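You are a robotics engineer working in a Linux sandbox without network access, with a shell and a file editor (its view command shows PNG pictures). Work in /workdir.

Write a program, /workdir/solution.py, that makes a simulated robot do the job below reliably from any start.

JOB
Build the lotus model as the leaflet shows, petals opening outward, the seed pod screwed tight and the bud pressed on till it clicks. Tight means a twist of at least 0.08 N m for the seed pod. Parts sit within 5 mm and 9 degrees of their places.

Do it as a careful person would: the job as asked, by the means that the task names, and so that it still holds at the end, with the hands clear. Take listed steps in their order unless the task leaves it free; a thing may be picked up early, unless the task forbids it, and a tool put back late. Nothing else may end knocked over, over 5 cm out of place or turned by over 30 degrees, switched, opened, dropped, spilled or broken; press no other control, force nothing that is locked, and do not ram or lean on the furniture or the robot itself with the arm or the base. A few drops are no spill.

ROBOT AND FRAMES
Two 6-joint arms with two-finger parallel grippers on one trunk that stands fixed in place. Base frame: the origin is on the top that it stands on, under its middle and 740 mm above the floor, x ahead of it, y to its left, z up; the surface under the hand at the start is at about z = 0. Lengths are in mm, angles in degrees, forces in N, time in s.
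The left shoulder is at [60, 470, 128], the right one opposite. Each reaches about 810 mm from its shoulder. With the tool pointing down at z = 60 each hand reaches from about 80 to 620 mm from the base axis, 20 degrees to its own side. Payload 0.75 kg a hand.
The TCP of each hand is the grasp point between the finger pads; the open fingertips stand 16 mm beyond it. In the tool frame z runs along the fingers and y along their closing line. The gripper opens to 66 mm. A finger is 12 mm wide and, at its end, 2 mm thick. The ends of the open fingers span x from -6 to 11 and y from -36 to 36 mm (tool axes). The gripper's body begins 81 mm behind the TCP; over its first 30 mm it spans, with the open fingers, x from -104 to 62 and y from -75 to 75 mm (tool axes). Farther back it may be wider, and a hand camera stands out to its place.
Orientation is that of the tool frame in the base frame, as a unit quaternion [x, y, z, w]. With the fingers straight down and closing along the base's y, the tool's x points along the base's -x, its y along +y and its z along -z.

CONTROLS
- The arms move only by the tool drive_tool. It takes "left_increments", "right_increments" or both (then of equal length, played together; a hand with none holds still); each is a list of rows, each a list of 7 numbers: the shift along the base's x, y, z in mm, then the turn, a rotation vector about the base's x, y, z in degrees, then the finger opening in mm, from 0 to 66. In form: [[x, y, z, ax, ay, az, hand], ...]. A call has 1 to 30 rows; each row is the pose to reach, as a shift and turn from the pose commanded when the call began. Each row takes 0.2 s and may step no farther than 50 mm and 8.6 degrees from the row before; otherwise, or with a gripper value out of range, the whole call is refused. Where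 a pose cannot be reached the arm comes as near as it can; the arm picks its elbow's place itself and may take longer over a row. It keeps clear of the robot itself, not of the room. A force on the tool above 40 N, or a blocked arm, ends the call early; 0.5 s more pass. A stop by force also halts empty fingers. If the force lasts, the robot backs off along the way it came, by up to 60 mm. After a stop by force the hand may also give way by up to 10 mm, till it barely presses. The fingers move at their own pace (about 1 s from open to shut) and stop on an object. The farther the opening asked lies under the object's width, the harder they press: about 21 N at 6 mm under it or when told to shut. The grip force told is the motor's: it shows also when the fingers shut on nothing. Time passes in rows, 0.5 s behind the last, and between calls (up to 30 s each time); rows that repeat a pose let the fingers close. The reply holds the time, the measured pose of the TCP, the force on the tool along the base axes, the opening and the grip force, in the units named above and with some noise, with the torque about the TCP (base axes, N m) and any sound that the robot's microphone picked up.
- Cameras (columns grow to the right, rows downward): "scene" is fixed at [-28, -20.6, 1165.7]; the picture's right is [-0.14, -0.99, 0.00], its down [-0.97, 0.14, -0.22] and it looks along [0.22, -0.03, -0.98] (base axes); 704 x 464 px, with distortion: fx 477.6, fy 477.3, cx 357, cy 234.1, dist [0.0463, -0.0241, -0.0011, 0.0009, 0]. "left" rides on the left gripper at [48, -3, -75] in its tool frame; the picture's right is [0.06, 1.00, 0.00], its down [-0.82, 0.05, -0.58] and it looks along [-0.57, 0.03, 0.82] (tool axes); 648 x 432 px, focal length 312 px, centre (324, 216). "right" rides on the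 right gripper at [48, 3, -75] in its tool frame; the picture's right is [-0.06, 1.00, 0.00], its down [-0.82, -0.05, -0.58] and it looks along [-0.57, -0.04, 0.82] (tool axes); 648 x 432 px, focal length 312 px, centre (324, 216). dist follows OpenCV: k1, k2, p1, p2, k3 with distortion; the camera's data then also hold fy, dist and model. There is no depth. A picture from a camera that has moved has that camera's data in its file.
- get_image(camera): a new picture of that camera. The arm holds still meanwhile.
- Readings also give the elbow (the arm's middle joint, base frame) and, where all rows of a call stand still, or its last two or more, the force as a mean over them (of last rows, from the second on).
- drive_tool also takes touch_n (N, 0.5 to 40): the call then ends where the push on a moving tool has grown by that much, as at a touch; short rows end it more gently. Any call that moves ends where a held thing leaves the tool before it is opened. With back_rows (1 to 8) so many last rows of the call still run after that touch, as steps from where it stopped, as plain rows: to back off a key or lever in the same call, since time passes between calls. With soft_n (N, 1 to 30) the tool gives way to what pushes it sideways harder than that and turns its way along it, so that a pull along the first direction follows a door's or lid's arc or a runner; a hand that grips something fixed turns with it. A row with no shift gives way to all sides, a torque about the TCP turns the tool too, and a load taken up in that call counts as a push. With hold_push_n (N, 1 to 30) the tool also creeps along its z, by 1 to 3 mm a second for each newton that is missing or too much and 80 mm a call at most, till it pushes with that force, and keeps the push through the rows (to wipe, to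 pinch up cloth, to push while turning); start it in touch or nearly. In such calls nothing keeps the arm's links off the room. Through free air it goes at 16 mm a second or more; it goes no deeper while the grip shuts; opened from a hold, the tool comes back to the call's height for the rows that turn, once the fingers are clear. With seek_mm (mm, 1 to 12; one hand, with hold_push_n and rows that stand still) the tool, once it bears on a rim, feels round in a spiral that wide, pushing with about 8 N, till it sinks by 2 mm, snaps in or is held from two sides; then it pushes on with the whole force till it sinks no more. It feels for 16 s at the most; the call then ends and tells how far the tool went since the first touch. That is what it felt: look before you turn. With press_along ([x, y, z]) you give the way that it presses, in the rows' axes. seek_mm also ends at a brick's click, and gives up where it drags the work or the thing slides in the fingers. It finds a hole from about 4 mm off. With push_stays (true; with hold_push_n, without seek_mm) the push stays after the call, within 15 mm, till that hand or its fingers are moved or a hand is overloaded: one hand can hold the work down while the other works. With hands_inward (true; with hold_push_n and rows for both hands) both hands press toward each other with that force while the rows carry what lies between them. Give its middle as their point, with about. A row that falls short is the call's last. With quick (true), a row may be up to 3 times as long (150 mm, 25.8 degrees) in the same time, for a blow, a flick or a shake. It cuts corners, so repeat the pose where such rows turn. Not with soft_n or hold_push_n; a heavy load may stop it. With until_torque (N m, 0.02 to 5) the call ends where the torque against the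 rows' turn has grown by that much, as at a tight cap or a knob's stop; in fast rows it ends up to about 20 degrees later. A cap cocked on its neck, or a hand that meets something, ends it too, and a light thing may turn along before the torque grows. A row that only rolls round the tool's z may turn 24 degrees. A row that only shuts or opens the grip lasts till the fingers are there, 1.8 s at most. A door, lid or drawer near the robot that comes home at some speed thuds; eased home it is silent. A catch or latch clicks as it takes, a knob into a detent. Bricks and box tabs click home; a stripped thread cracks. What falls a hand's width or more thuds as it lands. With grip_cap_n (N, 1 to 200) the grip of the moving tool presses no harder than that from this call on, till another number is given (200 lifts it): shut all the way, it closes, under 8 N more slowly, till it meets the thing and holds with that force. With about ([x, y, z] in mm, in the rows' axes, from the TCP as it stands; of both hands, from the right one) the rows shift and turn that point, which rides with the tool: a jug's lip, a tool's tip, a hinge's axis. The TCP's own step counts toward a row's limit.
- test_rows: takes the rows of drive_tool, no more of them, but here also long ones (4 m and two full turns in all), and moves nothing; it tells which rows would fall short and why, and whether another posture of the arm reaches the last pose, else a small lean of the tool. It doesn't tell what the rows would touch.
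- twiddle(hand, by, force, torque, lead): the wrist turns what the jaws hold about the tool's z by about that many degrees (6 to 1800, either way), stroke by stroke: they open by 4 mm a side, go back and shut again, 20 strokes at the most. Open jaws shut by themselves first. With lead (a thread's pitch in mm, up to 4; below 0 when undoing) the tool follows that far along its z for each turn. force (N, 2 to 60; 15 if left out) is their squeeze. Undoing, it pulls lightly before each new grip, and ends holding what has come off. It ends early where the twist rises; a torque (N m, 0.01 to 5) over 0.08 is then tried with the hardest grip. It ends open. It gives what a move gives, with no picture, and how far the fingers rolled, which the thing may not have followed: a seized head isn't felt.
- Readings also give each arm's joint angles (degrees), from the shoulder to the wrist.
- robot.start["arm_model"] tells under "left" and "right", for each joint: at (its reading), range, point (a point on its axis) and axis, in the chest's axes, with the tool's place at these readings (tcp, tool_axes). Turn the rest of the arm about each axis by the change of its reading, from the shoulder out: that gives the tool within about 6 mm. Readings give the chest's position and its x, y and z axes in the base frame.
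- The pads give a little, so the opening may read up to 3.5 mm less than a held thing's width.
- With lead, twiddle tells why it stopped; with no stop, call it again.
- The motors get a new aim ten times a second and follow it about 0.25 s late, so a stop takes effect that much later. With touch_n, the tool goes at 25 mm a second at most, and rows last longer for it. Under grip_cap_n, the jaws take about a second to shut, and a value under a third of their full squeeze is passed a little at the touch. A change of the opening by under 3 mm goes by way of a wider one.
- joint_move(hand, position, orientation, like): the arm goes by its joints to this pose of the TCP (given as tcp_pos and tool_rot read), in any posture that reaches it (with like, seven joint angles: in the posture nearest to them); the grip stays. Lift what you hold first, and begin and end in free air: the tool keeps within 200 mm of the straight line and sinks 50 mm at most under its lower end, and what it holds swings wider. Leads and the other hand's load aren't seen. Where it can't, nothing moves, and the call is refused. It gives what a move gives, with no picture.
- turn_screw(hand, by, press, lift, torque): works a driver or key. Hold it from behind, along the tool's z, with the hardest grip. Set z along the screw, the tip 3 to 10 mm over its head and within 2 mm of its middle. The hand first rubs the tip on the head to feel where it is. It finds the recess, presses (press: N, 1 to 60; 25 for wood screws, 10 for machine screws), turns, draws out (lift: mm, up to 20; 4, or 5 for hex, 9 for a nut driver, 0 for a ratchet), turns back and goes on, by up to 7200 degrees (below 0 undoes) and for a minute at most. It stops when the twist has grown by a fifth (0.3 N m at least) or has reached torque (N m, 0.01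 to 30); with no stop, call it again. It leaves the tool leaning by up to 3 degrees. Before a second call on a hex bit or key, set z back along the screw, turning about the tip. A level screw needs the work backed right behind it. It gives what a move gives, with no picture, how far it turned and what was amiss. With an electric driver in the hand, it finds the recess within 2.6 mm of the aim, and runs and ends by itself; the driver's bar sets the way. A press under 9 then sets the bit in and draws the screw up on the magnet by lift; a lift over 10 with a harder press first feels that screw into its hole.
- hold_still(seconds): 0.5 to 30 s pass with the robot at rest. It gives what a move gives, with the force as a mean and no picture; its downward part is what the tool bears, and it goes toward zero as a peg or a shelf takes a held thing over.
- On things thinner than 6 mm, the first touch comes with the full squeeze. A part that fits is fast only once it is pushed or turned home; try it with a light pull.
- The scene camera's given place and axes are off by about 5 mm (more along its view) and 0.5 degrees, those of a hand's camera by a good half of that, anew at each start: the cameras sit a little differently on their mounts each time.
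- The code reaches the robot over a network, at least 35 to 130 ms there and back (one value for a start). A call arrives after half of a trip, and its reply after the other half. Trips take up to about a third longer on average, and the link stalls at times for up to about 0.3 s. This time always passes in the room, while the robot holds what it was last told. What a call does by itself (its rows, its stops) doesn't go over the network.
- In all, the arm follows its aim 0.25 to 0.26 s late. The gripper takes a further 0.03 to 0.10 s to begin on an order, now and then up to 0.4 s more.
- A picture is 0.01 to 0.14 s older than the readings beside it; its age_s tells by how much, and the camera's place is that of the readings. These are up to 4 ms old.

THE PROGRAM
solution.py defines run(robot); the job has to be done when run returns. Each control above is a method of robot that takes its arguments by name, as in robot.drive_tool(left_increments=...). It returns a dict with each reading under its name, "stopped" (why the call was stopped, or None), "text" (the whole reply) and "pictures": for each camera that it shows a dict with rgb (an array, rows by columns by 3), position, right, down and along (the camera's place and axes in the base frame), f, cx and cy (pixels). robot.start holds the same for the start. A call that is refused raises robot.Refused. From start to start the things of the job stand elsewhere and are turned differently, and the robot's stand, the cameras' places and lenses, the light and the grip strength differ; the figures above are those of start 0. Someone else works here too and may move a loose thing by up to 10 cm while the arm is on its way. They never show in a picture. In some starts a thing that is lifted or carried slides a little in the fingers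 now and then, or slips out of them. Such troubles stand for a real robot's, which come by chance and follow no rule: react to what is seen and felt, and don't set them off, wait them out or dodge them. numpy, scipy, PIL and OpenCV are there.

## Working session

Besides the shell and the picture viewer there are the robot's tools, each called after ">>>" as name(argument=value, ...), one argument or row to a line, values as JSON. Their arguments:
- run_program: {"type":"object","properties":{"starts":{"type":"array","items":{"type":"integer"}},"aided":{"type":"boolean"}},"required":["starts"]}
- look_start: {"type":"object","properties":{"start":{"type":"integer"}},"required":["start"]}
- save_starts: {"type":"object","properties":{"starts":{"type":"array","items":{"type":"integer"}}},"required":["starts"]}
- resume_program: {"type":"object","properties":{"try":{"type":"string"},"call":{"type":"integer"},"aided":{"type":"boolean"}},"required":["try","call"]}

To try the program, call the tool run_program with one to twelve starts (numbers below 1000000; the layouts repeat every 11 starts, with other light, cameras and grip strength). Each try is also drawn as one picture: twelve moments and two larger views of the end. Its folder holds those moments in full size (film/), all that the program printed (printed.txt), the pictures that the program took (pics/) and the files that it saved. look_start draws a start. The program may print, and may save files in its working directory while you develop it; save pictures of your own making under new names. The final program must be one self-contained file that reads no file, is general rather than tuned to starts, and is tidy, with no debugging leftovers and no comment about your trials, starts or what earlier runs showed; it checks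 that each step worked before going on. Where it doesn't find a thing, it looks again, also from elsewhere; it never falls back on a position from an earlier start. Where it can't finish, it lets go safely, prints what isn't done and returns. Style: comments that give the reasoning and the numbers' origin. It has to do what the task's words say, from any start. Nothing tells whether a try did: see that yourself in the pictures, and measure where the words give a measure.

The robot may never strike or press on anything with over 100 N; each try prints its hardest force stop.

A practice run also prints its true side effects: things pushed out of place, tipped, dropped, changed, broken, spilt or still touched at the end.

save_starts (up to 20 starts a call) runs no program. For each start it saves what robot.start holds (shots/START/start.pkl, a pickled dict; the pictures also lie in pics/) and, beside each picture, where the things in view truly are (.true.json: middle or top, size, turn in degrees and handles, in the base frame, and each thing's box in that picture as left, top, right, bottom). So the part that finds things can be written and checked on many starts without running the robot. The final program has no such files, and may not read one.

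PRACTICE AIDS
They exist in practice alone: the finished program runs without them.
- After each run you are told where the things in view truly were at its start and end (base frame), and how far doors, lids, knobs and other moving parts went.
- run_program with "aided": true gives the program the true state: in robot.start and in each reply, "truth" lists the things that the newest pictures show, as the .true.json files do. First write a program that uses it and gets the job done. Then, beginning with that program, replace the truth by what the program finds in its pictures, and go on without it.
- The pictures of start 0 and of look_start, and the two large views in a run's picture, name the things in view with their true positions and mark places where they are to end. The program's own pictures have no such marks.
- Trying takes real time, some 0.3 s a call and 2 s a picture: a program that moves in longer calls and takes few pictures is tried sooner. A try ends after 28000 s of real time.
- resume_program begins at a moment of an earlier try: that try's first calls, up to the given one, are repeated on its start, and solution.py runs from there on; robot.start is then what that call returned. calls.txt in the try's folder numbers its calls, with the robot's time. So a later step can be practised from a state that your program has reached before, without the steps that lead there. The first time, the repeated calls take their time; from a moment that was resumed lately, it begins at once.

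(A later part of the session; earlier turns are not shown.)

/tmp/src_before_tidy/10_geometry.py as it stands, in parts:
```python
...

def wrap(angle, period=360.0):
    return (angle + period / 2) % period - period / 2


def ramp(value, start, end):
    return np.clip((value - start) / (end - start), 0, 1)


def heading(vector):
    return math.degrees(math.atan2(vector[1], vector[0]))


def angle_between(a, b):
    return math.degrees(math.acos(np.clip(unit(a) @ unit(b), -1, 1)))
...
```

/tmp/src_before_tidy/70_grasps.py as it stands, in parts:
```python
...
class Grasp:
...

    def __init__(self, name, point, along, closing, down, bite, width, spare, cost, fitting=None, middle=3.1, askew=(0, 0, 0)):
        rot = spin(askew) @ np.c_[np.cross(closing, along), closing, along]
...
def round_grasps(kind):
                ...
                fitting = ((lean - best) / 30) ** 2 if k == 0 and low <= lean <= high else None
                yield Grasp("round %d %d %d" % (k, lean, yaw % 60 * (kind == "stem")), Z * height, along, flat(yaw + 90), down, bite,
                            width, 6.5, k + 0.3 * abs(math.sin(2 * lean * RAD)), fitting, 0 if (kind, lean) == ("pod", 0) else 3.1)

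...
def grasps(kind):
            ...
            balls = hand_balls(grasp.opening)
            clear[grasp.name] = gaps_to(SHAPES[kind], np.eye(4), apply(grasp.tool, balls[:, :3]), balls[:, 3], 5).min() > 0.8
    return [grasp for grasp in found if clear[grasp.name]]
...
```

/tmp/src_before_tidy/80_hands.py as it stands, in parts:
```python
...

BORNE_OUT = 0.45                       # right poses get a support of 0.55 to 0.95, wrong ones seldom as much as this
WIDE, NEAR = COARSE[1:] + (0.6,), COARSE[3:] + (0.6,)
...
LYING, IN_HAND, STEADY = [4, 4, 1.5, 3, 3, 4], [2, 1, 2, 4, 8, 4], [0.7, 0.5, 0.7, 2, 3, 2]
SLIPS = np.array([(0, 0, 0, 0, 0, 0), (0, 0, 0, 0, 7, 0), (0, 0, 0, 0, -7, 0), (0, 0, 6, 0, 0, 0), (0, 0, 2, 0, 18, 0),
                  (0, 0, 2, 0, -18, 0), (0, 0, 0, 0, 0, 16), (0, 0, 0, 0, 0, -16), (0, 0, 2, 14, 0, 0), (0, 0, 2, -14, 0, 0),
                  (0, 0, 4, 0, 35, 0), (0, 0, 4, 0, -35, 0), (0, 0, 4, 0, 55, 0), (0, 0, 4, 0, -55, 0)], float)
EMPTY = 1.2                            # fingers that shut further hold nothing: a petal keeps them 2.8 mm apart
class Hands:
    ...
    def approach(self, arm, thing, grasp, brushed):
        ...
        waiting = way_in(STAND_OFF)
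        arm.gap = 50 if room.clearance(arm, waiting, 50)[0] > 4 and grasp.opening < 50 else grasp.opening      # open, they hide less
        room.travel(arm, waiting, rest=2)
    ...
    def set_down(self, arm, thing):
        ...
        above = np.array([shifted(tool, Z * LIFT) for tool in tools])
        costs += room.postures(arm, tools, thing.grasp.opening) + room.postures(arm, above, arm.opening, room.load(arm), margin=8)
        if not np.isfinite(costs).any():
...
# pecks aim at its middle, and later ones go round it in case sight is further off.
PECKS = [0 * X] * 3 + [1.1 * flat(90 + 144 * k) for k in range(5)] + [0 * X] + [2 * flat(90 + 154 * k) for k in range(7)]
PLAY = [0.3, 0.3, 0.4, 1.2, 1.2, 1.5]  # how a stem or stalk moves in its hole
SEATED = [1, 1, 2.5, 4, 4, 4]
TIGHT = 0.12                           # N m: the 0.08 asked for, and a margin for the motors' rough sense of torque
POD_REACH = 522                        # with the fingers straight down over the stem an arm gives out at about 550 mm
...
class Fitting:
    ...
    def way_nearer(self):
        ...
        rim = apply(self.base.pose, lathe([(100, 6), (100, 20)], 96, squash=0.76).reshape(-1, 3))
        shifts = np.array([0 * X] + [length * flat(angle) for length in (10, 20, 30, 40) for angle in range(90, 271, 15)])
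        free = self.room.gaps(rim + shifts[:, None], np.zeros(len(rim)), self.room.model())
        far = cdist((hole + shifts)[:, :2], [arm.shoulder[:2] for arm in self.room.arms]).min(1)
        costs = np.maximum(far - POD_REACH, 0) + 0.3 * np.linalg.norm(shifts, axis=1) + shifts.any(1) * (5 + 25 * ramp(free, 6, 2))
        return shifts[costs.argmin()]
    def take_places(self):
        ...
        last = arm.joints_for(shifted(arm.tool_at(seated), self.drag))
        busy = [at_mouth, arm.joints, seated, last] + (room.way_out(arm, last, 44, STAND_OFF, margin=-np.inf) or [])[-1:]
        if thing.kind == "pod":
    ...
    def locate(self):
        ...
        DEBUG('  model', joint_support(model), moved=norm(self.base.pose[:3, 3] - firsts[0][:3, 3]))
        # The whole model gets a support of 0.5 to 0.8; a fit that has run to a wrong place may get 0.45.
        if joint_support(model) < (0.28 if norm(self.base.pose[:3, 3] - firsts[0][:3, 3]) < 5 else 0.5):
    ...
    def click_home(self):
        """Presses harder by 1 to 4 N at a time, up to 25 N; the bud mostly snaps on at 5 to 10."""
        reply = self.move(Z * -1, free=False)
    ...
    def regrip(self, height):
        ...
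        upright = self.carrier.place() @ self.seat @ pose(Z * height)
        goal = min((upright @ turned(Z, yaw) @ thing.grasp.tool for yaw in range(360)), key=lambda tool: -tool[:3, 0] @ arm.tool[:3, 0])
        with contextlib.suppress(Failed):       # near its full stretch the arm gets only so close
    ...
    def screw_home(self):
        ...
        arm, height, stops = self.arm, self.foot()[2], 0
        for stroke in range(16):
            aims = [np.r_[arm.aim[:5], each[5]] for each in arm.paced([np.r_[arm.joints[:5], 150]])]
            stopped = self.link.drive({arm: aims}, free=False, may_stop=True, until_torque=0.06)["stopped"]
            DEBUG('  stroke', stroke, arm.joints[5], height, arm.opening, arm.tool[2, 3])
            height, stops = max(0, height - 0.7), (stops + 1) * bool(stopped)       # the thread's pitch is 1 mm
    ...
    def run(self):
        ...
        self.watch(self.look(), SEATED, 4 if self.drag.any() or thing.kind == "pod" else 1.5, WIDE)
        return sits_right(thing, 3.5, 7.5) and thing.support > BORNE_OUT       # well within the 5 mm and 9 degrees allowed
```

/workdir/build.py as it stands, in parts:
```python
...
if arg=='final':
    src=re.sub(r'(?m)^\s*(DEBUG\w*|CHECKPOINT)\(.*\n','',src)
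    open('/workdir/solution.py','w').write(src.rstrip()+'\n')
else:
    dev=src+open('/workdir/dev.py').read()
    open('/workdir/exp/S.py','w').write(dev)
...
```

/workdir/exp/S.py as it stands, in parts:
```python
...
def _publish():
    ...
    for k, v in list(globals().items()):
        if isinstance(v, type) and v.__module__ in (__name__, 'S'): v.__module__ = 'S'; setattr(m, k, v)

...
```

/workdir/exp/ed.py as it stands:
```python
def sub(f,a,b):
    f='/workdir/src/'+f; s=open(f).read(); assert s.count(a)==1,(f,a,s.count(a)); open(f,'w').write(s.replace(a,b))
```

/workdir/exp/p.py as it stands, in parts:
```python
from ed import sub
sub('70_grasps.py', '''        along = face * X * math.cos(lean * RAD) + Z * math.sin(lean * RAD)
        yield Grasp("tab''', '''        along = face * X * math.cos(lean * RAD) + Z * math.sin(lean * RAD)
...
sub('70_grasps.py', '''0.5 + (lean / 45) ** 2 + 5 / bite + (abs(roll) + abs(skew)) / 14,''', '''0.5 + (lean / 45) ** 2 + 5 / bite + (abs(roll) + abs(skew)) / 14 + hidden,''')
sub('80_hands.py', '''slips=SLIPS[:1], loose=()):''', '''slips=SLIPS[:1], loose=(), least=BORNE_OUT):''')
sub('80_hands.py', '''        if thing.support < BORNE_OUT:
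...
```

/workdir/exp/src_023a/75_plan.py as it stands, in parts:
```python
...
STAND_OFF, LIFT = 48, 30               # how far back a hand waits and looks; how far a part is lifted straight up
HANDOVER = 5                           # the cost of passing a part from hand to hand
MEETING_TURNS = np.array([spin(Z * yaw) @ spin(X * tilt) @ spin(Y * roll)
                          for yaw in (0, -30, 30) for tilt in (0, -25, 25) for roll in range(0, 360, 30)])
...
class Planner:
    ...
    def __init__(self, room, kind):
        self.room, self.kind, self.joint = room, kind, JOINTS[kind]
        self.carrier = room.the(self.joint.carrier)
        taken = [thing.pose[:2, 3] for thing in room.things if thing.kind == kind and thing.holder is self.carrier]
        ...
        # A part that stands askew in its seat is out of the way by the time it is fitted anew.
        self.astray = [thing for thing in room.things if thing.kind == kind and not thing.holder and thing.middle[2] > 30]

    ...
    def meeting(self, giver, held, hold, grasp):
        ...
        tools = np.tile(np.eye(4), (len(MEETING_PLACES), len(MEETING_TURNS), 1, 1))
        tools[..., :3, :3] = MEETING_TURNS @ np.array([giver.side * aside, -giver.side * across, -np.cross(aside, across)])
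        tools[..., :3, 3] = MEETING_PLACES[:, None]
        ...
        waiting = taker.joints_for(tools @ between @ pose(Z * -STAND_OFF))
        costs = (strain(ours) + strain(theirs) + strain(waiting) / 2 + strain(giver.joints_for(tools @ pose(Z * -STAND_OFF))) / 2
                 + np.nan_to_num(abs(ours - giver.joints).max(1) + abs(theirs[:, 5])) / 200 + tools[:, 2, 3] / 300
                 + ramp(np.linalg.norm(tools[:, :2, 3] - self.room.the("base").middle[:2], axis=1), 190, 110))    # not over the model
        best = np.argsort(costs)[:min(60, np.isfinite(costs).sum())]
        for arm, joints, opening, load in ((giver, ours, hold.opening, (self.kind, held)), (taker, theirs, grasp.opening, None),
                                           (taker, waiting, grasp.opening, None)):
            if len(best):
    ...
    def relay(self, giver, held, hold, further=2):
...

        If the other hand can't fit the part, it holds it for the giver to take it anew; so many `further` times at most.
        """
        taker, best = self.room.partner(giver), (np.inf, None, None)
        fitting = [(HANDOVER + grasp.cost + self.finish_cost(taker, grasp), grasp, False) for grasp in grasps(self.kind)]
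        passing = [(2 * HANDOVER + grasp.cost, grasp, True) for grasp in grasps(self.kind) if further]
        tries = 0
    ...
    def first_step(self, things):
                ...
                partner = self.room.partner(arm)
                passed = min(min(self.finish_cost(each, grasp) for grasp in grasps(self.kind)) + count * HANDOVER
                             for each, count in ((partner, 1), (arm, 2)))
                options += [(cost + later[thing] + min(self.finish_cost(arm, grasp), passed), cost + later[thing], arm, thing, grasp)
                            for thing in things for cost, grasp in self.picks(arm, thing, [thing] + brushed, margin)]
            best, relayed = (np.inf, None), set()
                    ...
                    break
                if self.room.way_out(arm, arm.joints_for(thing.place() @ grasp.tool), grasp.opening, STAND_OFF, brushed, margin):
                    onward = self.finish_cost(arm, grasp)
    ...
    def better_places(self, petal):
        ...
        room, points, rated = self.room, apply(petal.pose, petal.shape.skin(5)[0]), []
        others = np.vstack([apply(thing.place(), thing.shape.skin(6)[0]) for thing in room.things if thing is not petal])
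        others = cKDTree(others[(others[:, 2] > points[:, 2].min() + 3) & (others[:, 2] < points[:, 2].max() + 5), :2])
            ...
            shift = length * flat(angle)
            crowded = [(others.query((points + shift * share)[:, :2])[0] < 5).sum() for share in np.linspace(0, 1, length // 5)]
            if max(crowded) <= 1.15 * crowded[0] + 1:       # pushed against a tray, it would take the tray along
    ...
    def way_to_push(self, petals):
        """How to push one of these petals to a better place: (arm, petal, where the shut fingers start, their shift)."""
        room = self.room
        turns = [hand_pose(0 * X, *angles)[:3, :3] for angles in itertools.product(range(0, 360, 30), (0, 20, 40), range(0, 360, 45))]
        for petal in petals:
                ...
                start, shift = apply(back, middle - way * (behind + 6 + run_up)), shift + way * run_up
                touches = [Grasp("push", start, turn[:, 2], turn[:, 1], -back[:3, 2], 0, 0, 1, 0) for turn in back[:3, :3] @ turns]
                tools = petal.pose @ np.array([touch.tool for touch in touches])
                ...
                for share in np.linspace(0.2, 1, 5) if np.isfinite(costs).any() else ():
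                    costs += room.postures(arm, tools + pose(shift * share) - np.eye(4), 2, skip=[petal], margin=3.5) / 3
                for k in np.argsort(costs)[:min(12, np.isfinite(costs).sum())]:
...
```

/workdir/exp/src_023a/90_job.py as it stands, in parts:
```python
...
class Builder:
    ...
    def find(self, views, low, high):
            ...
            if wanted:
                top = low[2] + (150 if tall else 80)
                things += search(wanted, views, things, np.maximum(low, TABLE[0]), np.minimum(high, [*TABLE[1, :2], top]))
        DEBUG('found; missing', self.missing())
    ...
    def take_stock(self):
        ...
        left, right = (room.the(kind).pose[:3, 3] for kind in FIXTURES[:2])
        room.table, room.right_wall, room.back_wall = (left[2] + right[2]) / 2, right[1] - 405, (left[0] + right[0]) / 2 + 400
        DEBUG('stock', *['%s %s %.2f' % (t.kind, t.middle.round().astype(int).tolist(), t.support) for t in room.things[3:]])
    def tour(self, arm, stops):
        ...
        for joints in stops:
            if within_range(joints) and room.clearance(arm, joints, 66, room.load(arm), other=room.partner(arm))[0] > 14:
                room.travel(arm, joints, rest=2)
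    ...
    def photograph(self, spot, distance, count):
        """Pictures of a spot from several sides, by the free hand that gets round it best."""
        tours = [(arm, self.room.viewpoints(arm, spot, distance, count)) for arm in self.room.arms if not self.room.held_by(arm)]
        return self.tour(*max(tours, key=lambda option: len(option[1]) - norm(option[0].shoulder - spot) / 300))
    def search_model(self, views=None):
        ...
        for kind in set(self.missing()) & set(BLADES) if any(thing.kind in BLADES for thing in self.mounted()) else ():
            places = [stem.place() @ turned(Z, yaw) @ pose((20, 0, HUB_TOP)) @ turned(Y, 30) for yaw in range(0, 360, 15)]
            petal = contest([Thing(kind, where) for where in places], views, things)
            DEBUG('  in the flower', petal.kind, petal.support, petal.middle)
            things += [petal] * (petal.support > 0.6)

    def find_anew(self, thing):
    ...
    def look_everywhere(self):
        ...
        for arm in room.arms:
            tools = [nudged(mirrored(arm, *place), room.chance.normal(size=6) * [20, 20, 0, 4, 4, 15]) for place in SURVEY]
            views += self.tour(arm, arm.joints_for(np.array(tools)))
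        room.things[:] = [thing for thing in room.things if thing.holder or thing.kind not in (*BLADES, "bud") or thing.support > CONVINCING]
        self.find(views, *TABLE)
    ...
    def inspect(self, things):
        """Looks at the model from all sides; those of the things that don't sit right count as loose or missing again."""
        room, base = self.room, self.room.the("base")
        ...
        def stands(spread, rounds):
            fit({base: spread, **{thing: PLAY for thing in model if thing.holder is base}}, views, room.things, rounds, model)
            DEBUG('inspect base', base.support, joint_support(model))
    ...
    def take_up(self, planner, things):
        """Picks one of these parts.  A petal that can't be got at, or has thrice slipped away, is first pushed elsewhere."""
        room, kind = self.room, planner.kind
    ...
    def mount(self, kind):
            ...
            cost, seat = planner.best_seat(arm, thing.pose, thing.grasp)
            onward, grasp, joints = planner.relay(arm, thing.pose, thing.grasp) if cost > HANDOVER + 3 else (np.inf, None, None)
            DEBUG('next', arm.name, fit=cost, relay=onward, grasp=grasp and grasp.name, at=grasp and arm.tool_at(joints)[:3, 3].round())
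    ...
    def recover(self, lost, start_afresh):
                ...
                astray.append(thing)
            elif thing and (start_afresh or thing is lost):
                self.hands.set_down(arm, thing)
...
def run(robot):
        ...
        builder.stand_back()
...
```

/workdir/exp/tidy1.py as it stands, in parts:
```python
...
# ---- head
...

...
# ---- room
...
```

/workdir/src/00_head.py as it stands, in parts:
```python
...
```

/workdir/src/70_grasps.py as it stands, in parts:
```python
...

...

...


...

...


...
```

```bash
cd /workdir/exp; cat > tidy2.py <<'EOF'
from ed import sub
f='70_grasps.py'
sub(f, '''    def __init__(self, name, point, along, closing, down, bite, width, spare, cost, fitting=None, middle=3.1, askew=(0, 0, 0)):''',
'''    def __init__(self, name, point, along, closing, down, bite, width, spare, cost, fitting=None, middle=3.1,
                 askew=(0, 0, 0)):''')
sub(f, '''    """The tool's pose in a part's frame, with the part's width there and the opening to come in with.

''', '''    """The tool's pose in a part's frame, with the part's width there and the opening to come in with.

    The fingers point `along`, shut along `closing` and reach `down` past the `point`, with `spare` mm to each side.
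''')
sub(f, '''                yield Grasp("round %d %d %d" % (k, lean, yaw % 60 * (kind == "stem")), Z * height, along, flat(yaw + 90), down, bite,
                            width, 6.5, k + 0.3 * abs(math.sin(2 * lean * RAD)), fitting, 0 if (kind, lean) == ("pod", 0) else 3.1)''',
'''                name = "round %d %d %d" % (k, lean, yaw % 60 * (kind == "stem"))
                cost, middle = k + 0.3 * abs(math.sin(2 * lean * RAD)), 0 if (kind, lean) == ("pod", 0) else 3.1
                yield Grasp(name, Z * height, along, flat(yaw + 90), down, bite, width, 6.5, cost, fitting, middle)''')
s=open('/workdir/src/'+f).read()
a=s.index('def blade_grasps(kind):'); b=s.index('@functools.lru_cache(None)\ndef grasps(kind):')
new='''def width_grasps(blade):
    """Across the width of a lying petal.

    A grip askew is still within the pads' friction, and lets the hand lean aside where room or reach is short.
    It needs a good bite, though: from the very fingertips the petal would be flicked away.
    """
    for (share, skew), side in itertools.product(((0.45, 0), (0.55, 0), (0.65, 0), (0.55, 22), (0.55, -22)), (1, -1)):
        rim, normal = blade.cut(share, [1])
        middle, closing = rim[0] * [1, 0, 1] - normal * blade.THICK / 2, spin(normal * skew) @ Y
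        width = 2 * rim[0, 1] / math.cos(skew * RAD)
        for lean, face, bite in itertools.product(range(-45, 46, 15), (1, -1), (4.8, 8.5) if skew else (3.2, 4.8, 8.5)):
            along = -face * normal * math.cos(lean * RAD) - np.cross(closing, normal) * math.sin(lean * RAD)
            name = "across %.2f %d %d %d %d %.0f" % (share, skew, side, lean, face, bite)
            cost = (lean / 40) ** 2 + 10 / bite - 1 + 5 * abs(share - 0.55) + abs(skew) / 9
            yield Grasp(name, middle, along, side * closing, -face * normal, bite, width, 6, cost)


def tab_grasps(blade):
    """Across the tab of a lying petal."""
    for lean, side, face, bite, roll, skew in itertools.product(range(-45, 61, 15), (1, -1), (1, -1), (2.5, 5),
                                                                (0, 18, -18), (0, 22, -22)):
        along = face * X * math.cos(lean * RAD) + Z * math.sin(lean * RAD)
        hidden = side == face           # the blade then lies behind the fingers, as the camera sees it
        name = "tab %d %d %d %.0f %d %d" % (side, lean, face, bite, roll, skew)
        cost = 0.5 + (lean / 45) ** 2 + 5 / bite + (abs(roll) + abs(skew)) / 14 + hidden
        yield Grasp(name, Z * 10, along, side * Y, along, bite, blade.TAB_WIDE, 5.5 + abs(skew) / 11, cost,
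                    askew=roll * np.cross(Y, along) + skew * along)


def rim_grasps(blade):
    """By the upper rim of a petal that stands on its side."""
    for share, edge in itertools.product((0.4, 0.55, 0.7), (1, -1)):
        (rim, within), _ = blade.cut(share, [edge, 0.7 * edge])
        inward = unit(within - rim)
        lengthwise = unit(blade.cut(share + 0.03, [edge])[0][0] - blade.cut(share - 0.03, [edge])[0][0])
        normal = edge * np.cross(inward, unit(lengthwise - inward * (lengthwise @ inward)))
        point = rim + 3 * inward - normal * blade.THICK / 2
        for lean, steep, side in itertools.product((-30, -15, 0, 15, 30), (0, 10), (1, -1)):
            name, cost = "rim %.2f %d %d %d %d" % (share, edge, side, lean, steep), 2 + (lean / 40) ** 2 + steep / 8
            yield Grasp(name, point, spin(normal * lean) @ inward, side * normal, inward, 3, 3, 4.5, cost,
                        askew=np.cross(normal, inward) * steep)


def end_grasps(blade):
    """By the end of the tab, which serves to turn a petal round between the hands."""
    for lean, yaw in itertools.product((-40, 0, 40), range(0, 360, 90)):
        along = Z * math.cos(lean * RAD) + flat(yaw + 90) * math.sin(lean * RAD)
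        width, cost = blade.TAB_WIDE if yaw % 180 else blade.TAB_THICK, (lean / 50) ** 2 + 0.3 * bool(yaw % 180)
        yield Grasp("end %d %d" % (yaw, lean), Z * 6, along, flat(yaw), along, 4.5, width, 6.5, cost)


def flat_grasps(blade):
    """Flat near the tip, for fitting: only so do the fingers keep off the neighbours and the camera see the slot."""
    face, normal = blade.cut(0.7, [0])
    point = face[0] - normal * blade.THICK / 2
    for lean, side in itertools.product(range(-60, 61, 15), (1, -1)):
        along = Y * math.sin(lean * RAD) - np.cross(Y, normal) * math.cos(lean * RAD)
        yield Grasp("flat %d %d" % (side, lean), point, along, side * normal, along, 6, 3, 6.5, 0.5, (lean / 35) ** 2)


def blade_grasps(kind):
    for family in (width_grasps, tab_grasps, rim_grasps, end_grasps, flat_grasps):
        yield from family(BLADES[kind])


'''
open('/workdir/src/'+f,'w').write(s[:a]+new+s[b:])
sub(f, '''            clear[grasp.name] = gaps_to(SHAPES[kind], np.eye(4), apply(grasp.tool, balls[:, :3]), balls[:, 3], 5).min() > 0.8''',
'''            gaps = gaps_to(SHAPES[kind], np.eye(4), apply(grasp.tool, balls[:, :3]), balls[:, 3], 5)
            clear[grasp.name] = gaps.min() > 0.8''')

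f='75_plan.py'
s=open('/workdir/src/'+f).read()
a=s.index('HOLE_DEPTH, SLOT_DEPTH ='); b=s.index('STAND_OFF, LIFT =')
new='''HOLE_DEPTH, SLOT_DEPTH = 19.6, 12      # as far as the parts go in
IN_HOLE = {kind: pose((*at, BASE_TOP - HOLE_DEPTH)) for kind, at in HOLES.items()}
IN_SLOTS = {kind: [slot @ pose(Z * -SLOT_DEPTH) for slot in slots] for kind, slots in SLOTS.items()}
JOINTS = {"leaf": Joint("base", [IN_HOLE["leaf"]], HOLE_DEPTH, bite=3),
          "stem": Joint("base", [IN_HOLE["stem"] @ turned(Z, 60 * k) for k in range(6)], HOLE_DEPTH),
          "ring": Joint("stem", [pose(Z * HUB_TOP)], POST_TOP - HUB_TOP, [(0, 0, 28), (0, 0, 6)]),
          # The thread stops the pod 1.7 mm in.
          "pod": Joint("stem", [pose(Z * POST_TOP)], STUD_TOP - POST_TOP, bite=0.8),
          "large": Joint("stem", IN_SLOTS["large"], SLOT_DEPTH, [(6, 0, 24), (0, 0, 6)]),
          # The stamens overhang the inner slots, so a small petal comes in aslant.
          "small": Joint("stem", IN_SLOTS["small"], SLOT_DEPTH, [(10, 0, 28), (3.5, 0, 6)]),
          "stalk": Joint("base", [IN_HOLE["stalk"]], HOLE_DEPTH, bite=3),
          "bud": Joint("stalk", [pose(Z * STALK_SHOULDER)], STALK_TOP - STALK_SHOULDER)}
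'''
open('/workdir/src/'+f,'w').write(s[:a]+new+s[b:])
sub(f, '''HANDOVER = 5                           # the cost of passing a part from hand to hand
''', '''HANDOVER = 5                           # the cost of passing a part on: like that of two joints at their limits
# Where the hands may meet: within easy reach of both, and high enough for a part to hang clear of the trays.
''')
sub(f, '''        self.astray = [thing for thing in room.things if thing.kind == kind and not thing.holder and thing.middle[2] > 30]''',
'''        self.astray = [thing for thing in room.things
                       if thing.kind == kind and not thing.holder and thing.middle[2] > 30]''')
sub(f, '''    def finish_cost(self, arm, grasp):
''', '''    def finish_cost(self, arm, grasp):
        """The cost of fitting the part as it is held by this grasp."""
''')
sub(f, '''        tools[..., :3, :3] = MEETING_TURNS @ np.array([giver.side * aside, -giver.side * across, -np.cross(aside, across)])''',
'''        level = np.array([giver.side * aside, -giver.side * across, -np.cross(aside, across)])
        tools[..., :3, :3] = MEETING_TURNS @ level''')
sub(f, '''        costs = (strain(ours) + strain(theirs) + strain(waiting) / 2 + strain(giver.joints_for(tools @ pose(Z * -STAND_OFF))) / 2
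                 + np.nan_to_num(abs(ours - giver.joints).max(1) + abs(theirs[:, 5])) / 200 + tools[:, 2, 3] / 300
                 + ramp(np.linalg.norm(tools[:, :2, 3] - self.room.the("base").middle[:2], axis=1), 190, 110))    # not over the model''',
'''        leaving = giver.joints_for(tools @ pose(Z * -STAND_OFF))
        over_model = ramp(np.linalg.norm(tools[:, :2, 3] - self.room.the("base").middle[:2], axis=1), 190, 110)
        costs = (strain(ours) + strain(theirs) + strain(waiting) / 2 + strain(leaving) / 2
                 + np.nan_to_num(abs(ours - giver.joints).max(1) + abs(theirs[:, 5])) / 200 + tools[:, 2, 3] / 300
                 + over_model)''')
sub(f, '''        for arm, joints, opening, load in ((giver, ours, hold.opening, (self.kind, held)), (taker, theirs, grasp.opening, None),
                                           (taker, waiting, grasp.opening, None)):''',
'''        for arm, joints, opening, load in ((giver, ours, hold.opening, (self.kind, held)),
                                           (taker, theirs, grasp.opening, None), (taker, waiting, grasp.opening, None)):''')
sub(f, '''        If the other hand can't fit the part, it holds it for the giver to take it anew; so many `further` times at most.''',
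'''        If the other hand can't fit the part, it holds it for the giver to take anew, so many `further` times at most.''')
sub(f, '''        fitting = [(HANDOVER + grasp.cost + self.finish_cost(taker, grasp), grasp, False) for grasp in grasps(self.kind)]
        passing = [(2 * HANDOVER + grasp.cost, grasp, True) for grasp in grasps(self.kind) if further]''',
'''        fitting = [(HANDOVER + grasp.cost + self.finish_cost(taker, grasp), grasp, False) for grasp in self.grasps]
        passing = [(2 * HANDOVER + grasp.cost, grasp, True) for grasp in self.grasps if further]''')
sub(f, '''        self.room, self.kind, self.joint = room, kind, JOINTS[kind]
''', '''        self.room, self.kind, self.joint, self.grasps = room, kind, JOINTS[kind], grasps(kind)
''')
sub(f, '''        found = []
        for opening, group in itertools.groupby(sorted(grasps(self.kind), key=lambda grasp: grasp.opening), lambda grasp: grasp.opening):
            group = list(group)
''', '''        found = []
        for opening in sorted({grasp.opening for grasp in self.grasps}):
            group = [grasp for grasp in self.grasps if grasp.opening == opening]
''')
sub(f, '''                passed = min(min(self.finish_cost(each, grasp) for grasp in grasps(self.kind)) + count * HANDOVER
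                             for each, count in ((partner, 1), (arm, 2)))
                options += [(cost + later[thing] + min(self.finish_cost(arm, grasp), passed), cost + later[thing], arm, thing, grasp)
                            for thing in things for cost, grasp in self.picks(arm, thing, [thing] + brushed, margin)]''',
'''                passed = min(min(self.finish_cost(each, grasp) for grasp in self.grasps) + count * HANDOVER
                             for each, count in ((partner, 1), (arm, 2)))
                for thing in things:
                    for cost, grasp in self.picks(arm, thing, [thing] + brushed, margin):
                        cost += later[thing]
                        options.append((cost + min(self.finish_cost(arm, grasp), passed), cost, arm, thing, grasp))
            # Handovers are slow to plan, so the options are tried in the order of the least that they can cost.''')
sub(f, '''                if self.room.way_out(arm, arm.joints_for(thing.place() @ grasp.tool), grasp.opening, STAND_OFF, brushed, margin):''',
'''                joints = arm.joints_for(thing.place() @ grasp.tool)
                if self.room.way_out(arm, joints, grasp.opening, STAND_OFF, brushed, margin):''')
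sub(f, '''        others = np.vstack([apply(thing.place(), thing.shape.skin(6)[0]) for thing in room.things if thing is not petal])''',
'''        others = np.vstack([apply(each.place(), each.shape.skin(6)[0]) for each in room.things if each is not petal])''')
sub(f, '''            crowded = [(others.query((points + shift * share)[:, :2])[0] < 5).sum() for share in np.linspace(0, 1, length // 5)]''',
'''            crowded = [(others.query((points + shift * share)[:, :2])[0] < 5).sum()
                       for share in np.linspace(0, 1, length // 5)]''')
sub(f, '''"""How to push one of these petals to a better place: (arm, petal, where the shut fingers start, their shift)."""''',
'''"""How to push one of these petals to a better place: (arm, petal, the shut fingers' start, their shift)."""''')
sub(f, '''        turns = [hand_pose(0 * X, *angles)[:3, :3] for angles in itertools.product(range(0, 360, 30), (0, 20, 40), range(0, 360, 45))]''',
'''        turns = [hand_pose(0 * X, *angles)[:3, :3]
                 for angles in itertools.product(range(0, 360, 30), (0, 20, 40), range(0, 360, 45))]''')
sub(f, '''                touches = [Grasp("push", start, turn[:, 2], turn[:, 1], -back[:3, 2], 0, 0, 1, 0) for turn in back[:3, :3] @ turns]''',
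'''                touches = [Grasp("push", start, turn[:, 2], turn[:, 1], -back[:3, 2], 0, 0, 1, 0)
                           for turn in back[:3, :3] @ turns]''')
sub(f, '''                    costs += room.postures(arm, tools + pose(shift * share) - np.eye(4), 2, skip=[petal], margin=3.5) / 3''',
'''                    costs += room.postures(arm, pose(shift * share) @ tools, 2, skip=[petal], margin=3.5) / 3''')

f='80_hands.py'
sub(f, '''BORNE_OUT = 0.45                       # right poses get a support of 0.55 to 0.95, wrong ones seldom as much as this''',
'''BORNE_OUT = 0.45                       # over half of a true contour shows as edges; stray edges bear out less than this''')
sub(f, '''SLIPS = np.array([(0, 0, 0, 0, 0, 0), (0, 0, 0, 0, 7, 0), (0, 0, 0, 0, -7, 0), (0, 0, 6, 0, 0, 0), (0, 0, 2, 0, 18, 0),
                  (0, 0, 2, 0, -18, 0), (0, 0, 0, 0, 0, 16), (0, 0, 0, 0, 0, -16), (0, 0, 2, 14, 0, 0), (0, 0, 2, -14, 0, 0),
                  (0, 0, 4, 0, 35, 0), (0, 0, 4, 0, -35, 0), (0, 0, 4, 0, 55, 0), (0, 0, 4, 0, -55, 0)], float)''',
'''# First guesses at how it may have slipped, spaced by about as much as a fit draws in.
SLIPS = np.array([(0, 0, 0, 0, 0, 0), (0, 0, 0, 0, 7, 0), (0, 0, 0, 0, -7, 0), (0, 0, 6, 0, 0, 0),
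                  (0, 0, 2, 0, 18, 0), (0, 0, 2, 0, -18, 0), (0, 0, 0, 0, 0, 16), (0, 0, 0, 0, 0, -16),
                  (0, 0, 2, 14, 0, 0), (0, 0, 2, -14, 0, 0), (0, 0, 4, 0, 35, 0), (0, 0, 4, 0, -35, 0),
                  (0, 0, 4, 0, 55, 0), (0, 0, 4, 0, -55, 0)], float)''')
sub(f, '''        arm.gap = 50 if room.clearance(arm, waiting, 50)[0] > 4 and grasp.opening < 50 else grasp.opening      # open, they hide less''',
'''        # Wide open, the fingers hide less of the part.
        arm.gap = 50 if room.clearance(arm, waiting, 50)[0] > 4 and grasp.opening < 50 else grasp.opening''')
sub(f, '''    def pick(self, arm, thing, grasp, brushed):
''', '''    def pick(self, arm, thing, grasp, brushed):
        """Takes a part up and looks how it has come to sit in the hand."""
''')
sub(f, '''    def hand_over(self, giver, thing, grasp, joints):
''', '''    def hand_over(self, giver, thing, grasp, joints):
        """The giver offers the part at these joint angles, and opens only once the other hand has shut on it."""
''')
sub(f, '''        costs += room.postures(arm, tools, thing.grasp.opening) + room.postures(arm, above, arm.opening, room.load(arm), margin=8)''',
'''        costs += room.postures(arm, tools, thing.grasp.opening)
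        costs += room.postures(arm, above, arm.opening, room.load(arm), margin=8)''')
sub(f, '''PECKS = [0 * X] * 3 + [1.1 * flat(90 + 144 * k) for k in range(5)] + [0 * X] + [2 * flat(90 + 154 * k) for k in range(7)]
PLAY = [0.3, 0.3, 0.4, 1.2, 1.2, 1.5]  # how a stem or stalk moves in its hole
SEATED = [1, 1, 2.5, 4, 4, 4]
''', '''PECKS = ([0 * X] * 3 + [1.1 * flat(90 + 144 * k) for k in range(5)]
         + [0 * X] + [2 * flat(90 + 154 * k) for k in range(7)])
PLAY = [0.3, 0.3, 0.4, 1.2, 1.2, 1.5]  # how a stem or stalk moves in its hole
SEATED = [1, 1, 2.5, 4, 4, 4]          # how far a part may be off its seat once it is let go
''')
sub(f, '''def sits_right(thing, shift, angle):
''', '''def sits_right(thing, shift, angle):
    """Whether a part is that near its seat; a round one may be turned about its axis."""
''')
sub(f, '''        shifts = np.array([0 * X] + [length * flat(angle) for length in (10, 20, 30, 40) for angle in range(90, 271, 15)])''',
'''        shifts = np.array([0 * X] + [mm * flat(angle) for mm in (10, 20, 30, 40) for angle in range(90, 271, 15)])''')
sub(f, '''        costs = np.maximum(far - POD_REACH, 0) + 0.3 * np.linalg.norm(shifts, axis=1) + shifts.any(1) * (5 + 25 * ramp(free, 6, 2))''',
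'''        costs = np.maximum(far - POD_REACH, 0) + 0.3 * np.linalg.norm(shifts, axis=1)
        costs += shifts.any(1) * (5 + 25 * ramp(free, 6, 2))''')
sub(f, '''        busy = [at_mouth, arm.joints, seated, last] + (room.way_out(arm, last, 44, STAND_OFF, margin=-np.inf) or [])[-1:]''',
'''        leaving = room.way_out(arm, last, 44, STAND_OFF, margin=-np.inf) or []
        busy = [at_mouth, arm.joints, seated, last] + leaving[-1:]''')
sub(f, '''        # The whole model gets a support of 0.5 to 0.8; a fit that has run to a wrong place may get 0.45.''',
'''        # Much of the model lies in shade, so little support will do where it stood; a new place needs more.''')
sub(f, '''"""Presses harder by 1 to 4 N at a time, up to 25 N; the bud mostly snaps on at 5 to 10."""''',
'''"""Presses harder by 1 to 4 N at a time till it clicks; 25 N is over twice what the snap takes."""''')
sub(f, '''        goal = min((upright @ turned(Z, yaw) @ thing.grasp.tool for yaw in range(360)), key=lambda tool: -tool[:3, 0] @ arm.tool[:3, 0])''',
'''        goals = (upright @ turned(Z, yaw) @ thing.grasp.tool for yaw in range(360))
        goal = max(goals, key=lambda tool: tool[:3, 0] @ arm.tool[:3, 0])''')
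sub(f, '''        for stroke in range(16):
''', '''        for _ in range(16):
''')
sub(f, "DEBUG('  stroke', stroke,", "DEBUG('  stroke', _,")
sub(f, '''        return sits_right(thing, 3.5, 7.5) and thing.support > BORNE_OUT       # well within the 5 mm and 9 degrees allowed''',
'''        return sits_right(thing, 3.5, 7.5) and thing.support > BORNE_OUT       # the job allows 5 mm and 9 degrees''')
sub(f, '''    def is_in(self, depth):
''', '''    def is_in(self, depth):
        """Whether the foot is that far down in the seat, and not beside it."""
''')

f='90_job.py'
sub(f, '''TALL = FIXTURES + ["leaf", "stem", "stalk"]
TABLE = np.array([(0, -680, 0), (660, 680, 150)])
''', '''TALL = FIXTURES + ["leaf", "stem", "stalk"]            # these are sought first, as they hide the others
TABLE = np.array([(0, -680, 0), (660, 680, 150)])      # the corners of the box that is searched
SETBACKS = (Failed, ValueError)                        # numpy raises the latter where a fit has nothing to go by
''')
sub(f, '''    def find(self, views, low, high):
''', '''    def find(self, views, low, high):
        """Adds to the room those of the missing things that the pictures show within a box."""
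''')
sub(f, '''                top = low[2] + (150 if tall else 80)
                things += search(wanted, views, things, np.maximum(low, TABLE[0]), np.minimum(high, [*TABLE[1, :2], top]))''',
'''                corner = [*TABLE[1, :2], low[2] + (150 if tall else 80)]
                things += search(wanted, views, things, np.maximum(low, TABLE[0]), np.minimum(high, corner))''')
sub(f, '''    def take_stock(self):
        room = self.room
        try:
            views = self.get_bearings(0 * X)
        except Failed:''', '''    def take_stock(self):
        """Finds everything on the table; what does not work at once is tried from other places."""
        room = self.room
        try:
            views = self.get_bearings(0 * X)
        except SETBACKS:''')
sub(f, '''        room.table, room.right_wall, room.back_wall = (left[2] + right[2]) / 2, right[1] - 405, (left[0] + right[0]) / 2 + 400''',
'''        room.table = (left[2] + right[2]) / 2
        room.right_wall, room.back_wall = right[1] - 405, (left[0] + right[0]) / 2 + 400''')
sub(f, '''        room, views = self.room, []
        room.park(room.partner(arm))
''', '''        room, other, views = self.room, self.room.partner(arm), []
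        room.park(other)
''')
sub(f, '''room.clearance(arm, joints, 66, room.load(arm), other=room.partner(arm))[0] > 14:''', '''room.clearance(arm, joints, 66, room.load(arm), other=other)[0] > 14:''')
sub(f, '''        tours = [(arm, self.room.viewpoints(arm, spot, distance, count)) for arm in self.room.arms if not self.room.held_by(arm)]''',
'''        room = self.room
        tours = [(arm, room.viewpoints(arm, spot, distance, count)) for arm in room.arms if not room.held_by(arm)]''')
sub(f, '''            places = [stem.place() @ turned(Z, yaw) @ pose((20, 0, HUB_TOP)) @ turned(Y, 30) for yaw in range(0, 360, 15)]''',
'''            places = [stem.place() @ slot_frame(20, yaw) @ turned(Y, 30) for yaw in range(0, 360, 15)]''')
sub(f, '''            things += [petal] * (petal.support > 0.6)
''', '''            if petal.support > 0.6:
                things.append(petal)
''')
sub(f, '''            tools = [nudged(mirrored(arm, *place), room.chance.normal(size=6) * [20, 20, 0, 4, 4, 15]) for place in SURVEY]''',
'''            changes = room.chance.normal(size=(len(SURVEY), 6)) * [20, 20, 0, 4, 4, 15]
            tools = [nudged(mirrored(arm, *place), change) for place, change in zip(SURVEY, changes)]''')
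sub(f, '''        room.things[:] = [thing for thing in room.things if thing.holder or thing.kind not in (*BLADES, "bud") or thing.support > CONVINCING]''',
'''        room.things[:] = [thing for thing in room.things
                          if thing.holder or thing.kind not in (*BLADES, "bud") or thing.support > CONVINCING]''')
sub(f, '''"""Looks at the model from all sides; those of the things that don't sit right count as loose or missing again."""''',
'''"""Looks at the model from all sides; any of the things that doesn't sit right is loose or missing again."""''')
sub(f, '''            fit({base: spread, **{thing: PLAY for thing in model if thing.holder is base}}, views, room.things, rounds, model)''',
'''            spreads = {base: spread, **{thing: PLAY for thing in model if thing.holder is base}}
            fit(spreads, views, room.things, rounds, model)''')
sub(f, '''"""Picks one of these parts.  A petal that can't be got at, or has thrice slipped away, is first pushed elsewhere."""''',
'''"""Picks one of these parts.  A petal that can't be got at, or has thrice slipped away, is pushed elsewhere."""''')
sub(f, '''    def mount(self, kind):
''', '''    def mount(self, kind):
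        """Takes a part of this kind up, passes it on till a hand holds it fit for a free seat, and puts it in."""
''')
sub(f, '''            onward, grasp, joints = planner.relay(arm, thing.pose, thing.grasp) if cost > HANDOVER + 3 else (np.inf, None, None)''',
'''            onward, grasp, joints = np.inf, None, None
            if cost > HANDOVER + 3:
                onward, grasp, joints = planner.relay(arm, thing.pose, thing.grasp)''')
sub(f, '''    def recover(self, lost, start_afresh):
        """Gets the hands clear, finds out what they still hold, and looks again for what has gone astray."""
        room, astray = self.room, []''', '''    def free_hands(self, unwanted):
        """Gets the hands clear and sets the unwanted parts down; returns those that have left the fingers."""
        room, astray = self.room, []''')
sub(f, '''            elif thing and (start_afresh or thing is lost):''', '''            elif thing in unwanted:''')
sub(f, '''                self.hands.draw_back(arm)
        if lost and (lost.kind == "base" or lost.seat is not None):''', '''                self.hands.draw_back(arm)
        return astray

    def recover(self, lost, start_afresh):
        """After a setback, looks again for what has gone astray."""
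        astray = self.free_hands([thing for thing in self.room.things if start_afresh or thing is lost])
        if lost and (lost.kind == "base" or lost.seat is not None):''')
sub(f, '''        in_a_row, checks = 0, 2
        for _ in range(90):''', '''        in_a_row, checks = 0, 2
        for _ in range(5 * len(ORDER)):''')
sub(f, '''            except Failed as trouble:
                DEBUG('TROUBLE', trouble, trace=True)
                in_a_row += 1
                if in_a_row > 14:
                    raise
                with contextlib.suppress(Failed):       # the next attempt shows what is still amiss''', '''            except SETBACKS as trouble:
                DEBUG('TROUBLE', trouble, trace=True)
                in_a_row += 1
                if in_a_row > 14:
                    raise
                # Every third time the part is set down and taken anew.  The next attempt shows what is still amiss.
                with contextlib.suppress(*SETBACKS):''')
sub(f, '''        for arm in self.room.arms:
            with contextlib.suppress(Failed):
                if self.room.held_by(arm):
                    self.hands.set_down(arm, self.room.held_by(arm))
        for arm in self.room.arms * 2:                  # one may have to wait for the other
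            with contextlib.suppress(Failed):
                self.room.park(arm)''', '''        for arm in self.room.arms * 2:                  # one may have to wait for the other
            if any(self.room.held_by(each) for each in self.room.arms):
                with contextlib.suppress(*SETBACKS):
                    self.free_hands(self.room.things)
            with contextlib.suppress(*SETBACKS):
                self.room.park(arm)''')
sub(f, '''    except Failed as trouble:
        print("Stopped: %s." % trouble)''', '''    except SETBACKS as trouble:
        print("Stopped: %s." % trouble)''')
sub(f, '''    faults = ["not mounted: %s (%d)" % (NAMES[kind], count) for kind, count in collections.Counter(builder.undone()).items()]''',
'''    undone = collections.Counter(builder.undone())
    faults = ["not mounted: %s (%d)" % (NAMES[kind], count) for kind, count in undone.items()]''')
EOF
python3 tidy2.py && cd .. && python3 build.py final && awk 'length($0)>120 {print FILENAME": "NR": "$0}' solution.py; wc solution.py; python3 -c "import ast;ast.parse(open('solution.py').read())"
```

```text
  2609  18237 143393 solution.py
```

```bash
cd /workdir/exp; cat > tidy3.py <<'EOF'
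from ed import sub
sub('90_job.py', '''SETBACKS = (Failed, ValueError)                        # numpy raises the latter where a fit has nothing to go by
''', '')
sub('00_head.py', '''gives the step up."""
''', '''gives the step up."""


SETBACKS = (Failed, ValueError)        # numpy raises the latter where a fit has nothing to go by
''')
sub('80_hands.py', '''            self.enter()
        except Failed:''', '''            self.enter()
        except SETBACKS:''')
sub('80_hands.py', '''                self.screw_home()
            except Failed as trouble:''', '''                self.screw_home()
            except SETBACKS as trouble:''')
EOF
python3 tidy3.py; cd ..; python3 build.py final; cat > exp/lint.py <<'EOF'
import ast, re, collections
src=open('/workdir/solution.py').read(); tree=ast.parse(src)
loads=collections.Counter(); 
for n in ast.walk(tree):
    if isinstance(n,ast.Name) and isinstance(n.ctx,ast.Load): loads[n.id]+=1
    if isinstance(n,ast.Attribute) and isinstance(n.ctx,ast.Load): loads['.'+n.attr]+=1
for n in tree.body:
    names=[]
    if isinstance(n,(ast.Import,ast.ImportFrom)): names=[(a.asname or a.name) for a in n.names]
    if isinstance(n,(ast.FunctionDef,ast.ClassDef)): names=[n.name]
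    if isinstance(n,ast.Assign): names=[m.id for t in n.targets for m in ast.walk(t) if isinstance(m,ast.Name)]
    for x in names:
        if not loads[x]: print('unused global',x)
for n in ast.walk(tree):
    if isinstance(n,ast.ClassDef):
        for m in n.body:
            if isinstance(m,ast.FunctionDef) and not m.name.startswith('__') and not loads['.'+m.name]: print('unused method',n.name,m.name)
    if isinstance(n,ast.Attribute) and isinstance(n.ctx,ast.Store) and not loads['.'+n.attr]: print('unused attr',n.attr,n.lineno)
    if isinstance(n,ast.FunctionDef):
        st={m.id for m in ast.walk(n) if isinstance(m,ast.Name) and isinstance(m.ctx,ast.Store)}|{a.arg for a in n.args.args}|{m.name for m in ast.walk(n) if isinstance(m,ast.ExceptHandler) and m.name}
        ld={m.id for m in ast.walk(n) if isinstance(m,ast.Name) and isinstance(m.ctx,ast.Load)}
        for x in st-ld-{'_','self'}: print('unused local',n.name,x,n.lineno)
import builtins
defined=set(dir(builtins))|{m.id for m in ast.walk(tree) if isinstance(m,ast.Name) and isinstance(m.ctx,ast.Store)}|{m.name for m in ast.walk(tree) if isinstance(m,(ast.FunctionDef,ast.ClassDef,ast.ExceptHandler))}|{m.arg for m in ast.walk(tree) if isinstance(m,ast.arg)}|{a.asname or a.name for m in ast.walk(tree) if isinstance(m,(ast.Import,ast.ImportFrom)) for a in m.names}
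print('undefined',[x for x in loads if x[0]!='.' and x not in defined])
print('words',set(re.findall(r'(?i)debug\w*|checkpoint|trial\w*|truth|layout\w*|\bruns?\b|\bopen\(|pickle',src)))
EOF
python3 exp/lint.py; cd exp; cat > /tmp/cmp.py <<'EOF'
import glob,re,numpy as np
def load(d):
    s=''.join(open(f).read() for f in sorted(glob.glob(d+'/*.py'))); s=re.sub(r'(?m)^\s*(DEBUG\w*|CHECKPOINT)\(.*\n','',s); g={'__name__':'m'}; exec(s,g); return g
a,b=load('/tmp/src_before_tidy'),load('/workdir/src')
for k in a['NAMES']:
    if k=='base': continue
    ga,gb=a['grasps'](k),b['grasps'](k)
    ok=len(ga)==len(gb) and all(x.name==y.name and np.allclose(x.tool,y.tool) and np.isclose(x.cost,y.cost) and x.fitting==y.fitting and x.opening==y.opening and np.isclose(x.width,y.width) and np.allclose(x.point,y.point) for x,y in zip(ga,gb))
    print(k,len(ga),ok,np.allclose(a['SHAPES'][k].corners,b['SHAPES'][k].corners),np.allclose(a['JOINTS'][k].seats,b['JOINTS'][k].seats),np.allclose(a['JOINTS'][k].way,b['JOINTS'][k].way))
EOF
python3 /tmp/cmp.py; cp /tmp/dry/log.txt /tmp/dry_log_before.txt; cd ..; python3 build.py exp/full.py; cd exp; OMP_NUM_THREADS=1 OPENBLAS_NUM_THREADS=1 python3 dry.py 009_start11 63; diff <(cut -c1-150 /tmp/dry_log_before.txt) <(cut -c1-150 /tmp/dry/log.txt) | head -20; wc -l /tmp/dry/log.txt
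```

```text
unused global wrap
unused global heading
unused global run
undefined []
words {'truth', 'run', 'runs'}
leaf 408 True True True True
stem 408 True True True True
ring 528 True True True True
pod 768 True True True True
large 782 True True True True
small 940 True True True True
stalk 960 True True True True
bud 768 True True True True
Not done: the bud is pressed on but was not heard to click.
476c476
<  845  1191 END cpu=80.61 mb=248
---
>  845  1191 END cpu=81.46 mb=240
476 /tmp/dry/log.txt
```

```bash
cd /workdir/exp; python3 - <<'EOF'
from ed import sub
sub('10_geometry.py', '''def wrap(angle, period=360.0):
    return (angle + period / 2) % period - period / 2


''', '')
sub('10_geometry.py', '''def heading(vector):
    return math.degrees(math.atan2(vector[1], vector[0]))


''', '')
sub('10_geometry.py', '''def ramp(value, start, end):
''', '''def ramp(value, start, end):
    """0 at the start, 1 at the end and beyond."""
''')
sub('60_room.py', "which lie up to 15 mm from the truth.", "which are off by up to 15 mm.")
open('/workdir/dev.py','a').write('''
def wrap(angle, period=360.0): return (angle + period / 2) % period - period / 2
def heading(vector): return math.degrees(math.atan2(vector[1], vector[0]))
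''')
EOF
cd ..; python3 build.py final; python3 exp/lint.py; python3 build.py exp/full.py; cp solution.py exp/sol023.py; python3 -c "
import solution"; rm -rf __pycache__; df -h . | tail -1
```

```text
unused global run
undefined []
words {'run', 'runs'}
/dev/vda        252G   42G   41G  51% /
```

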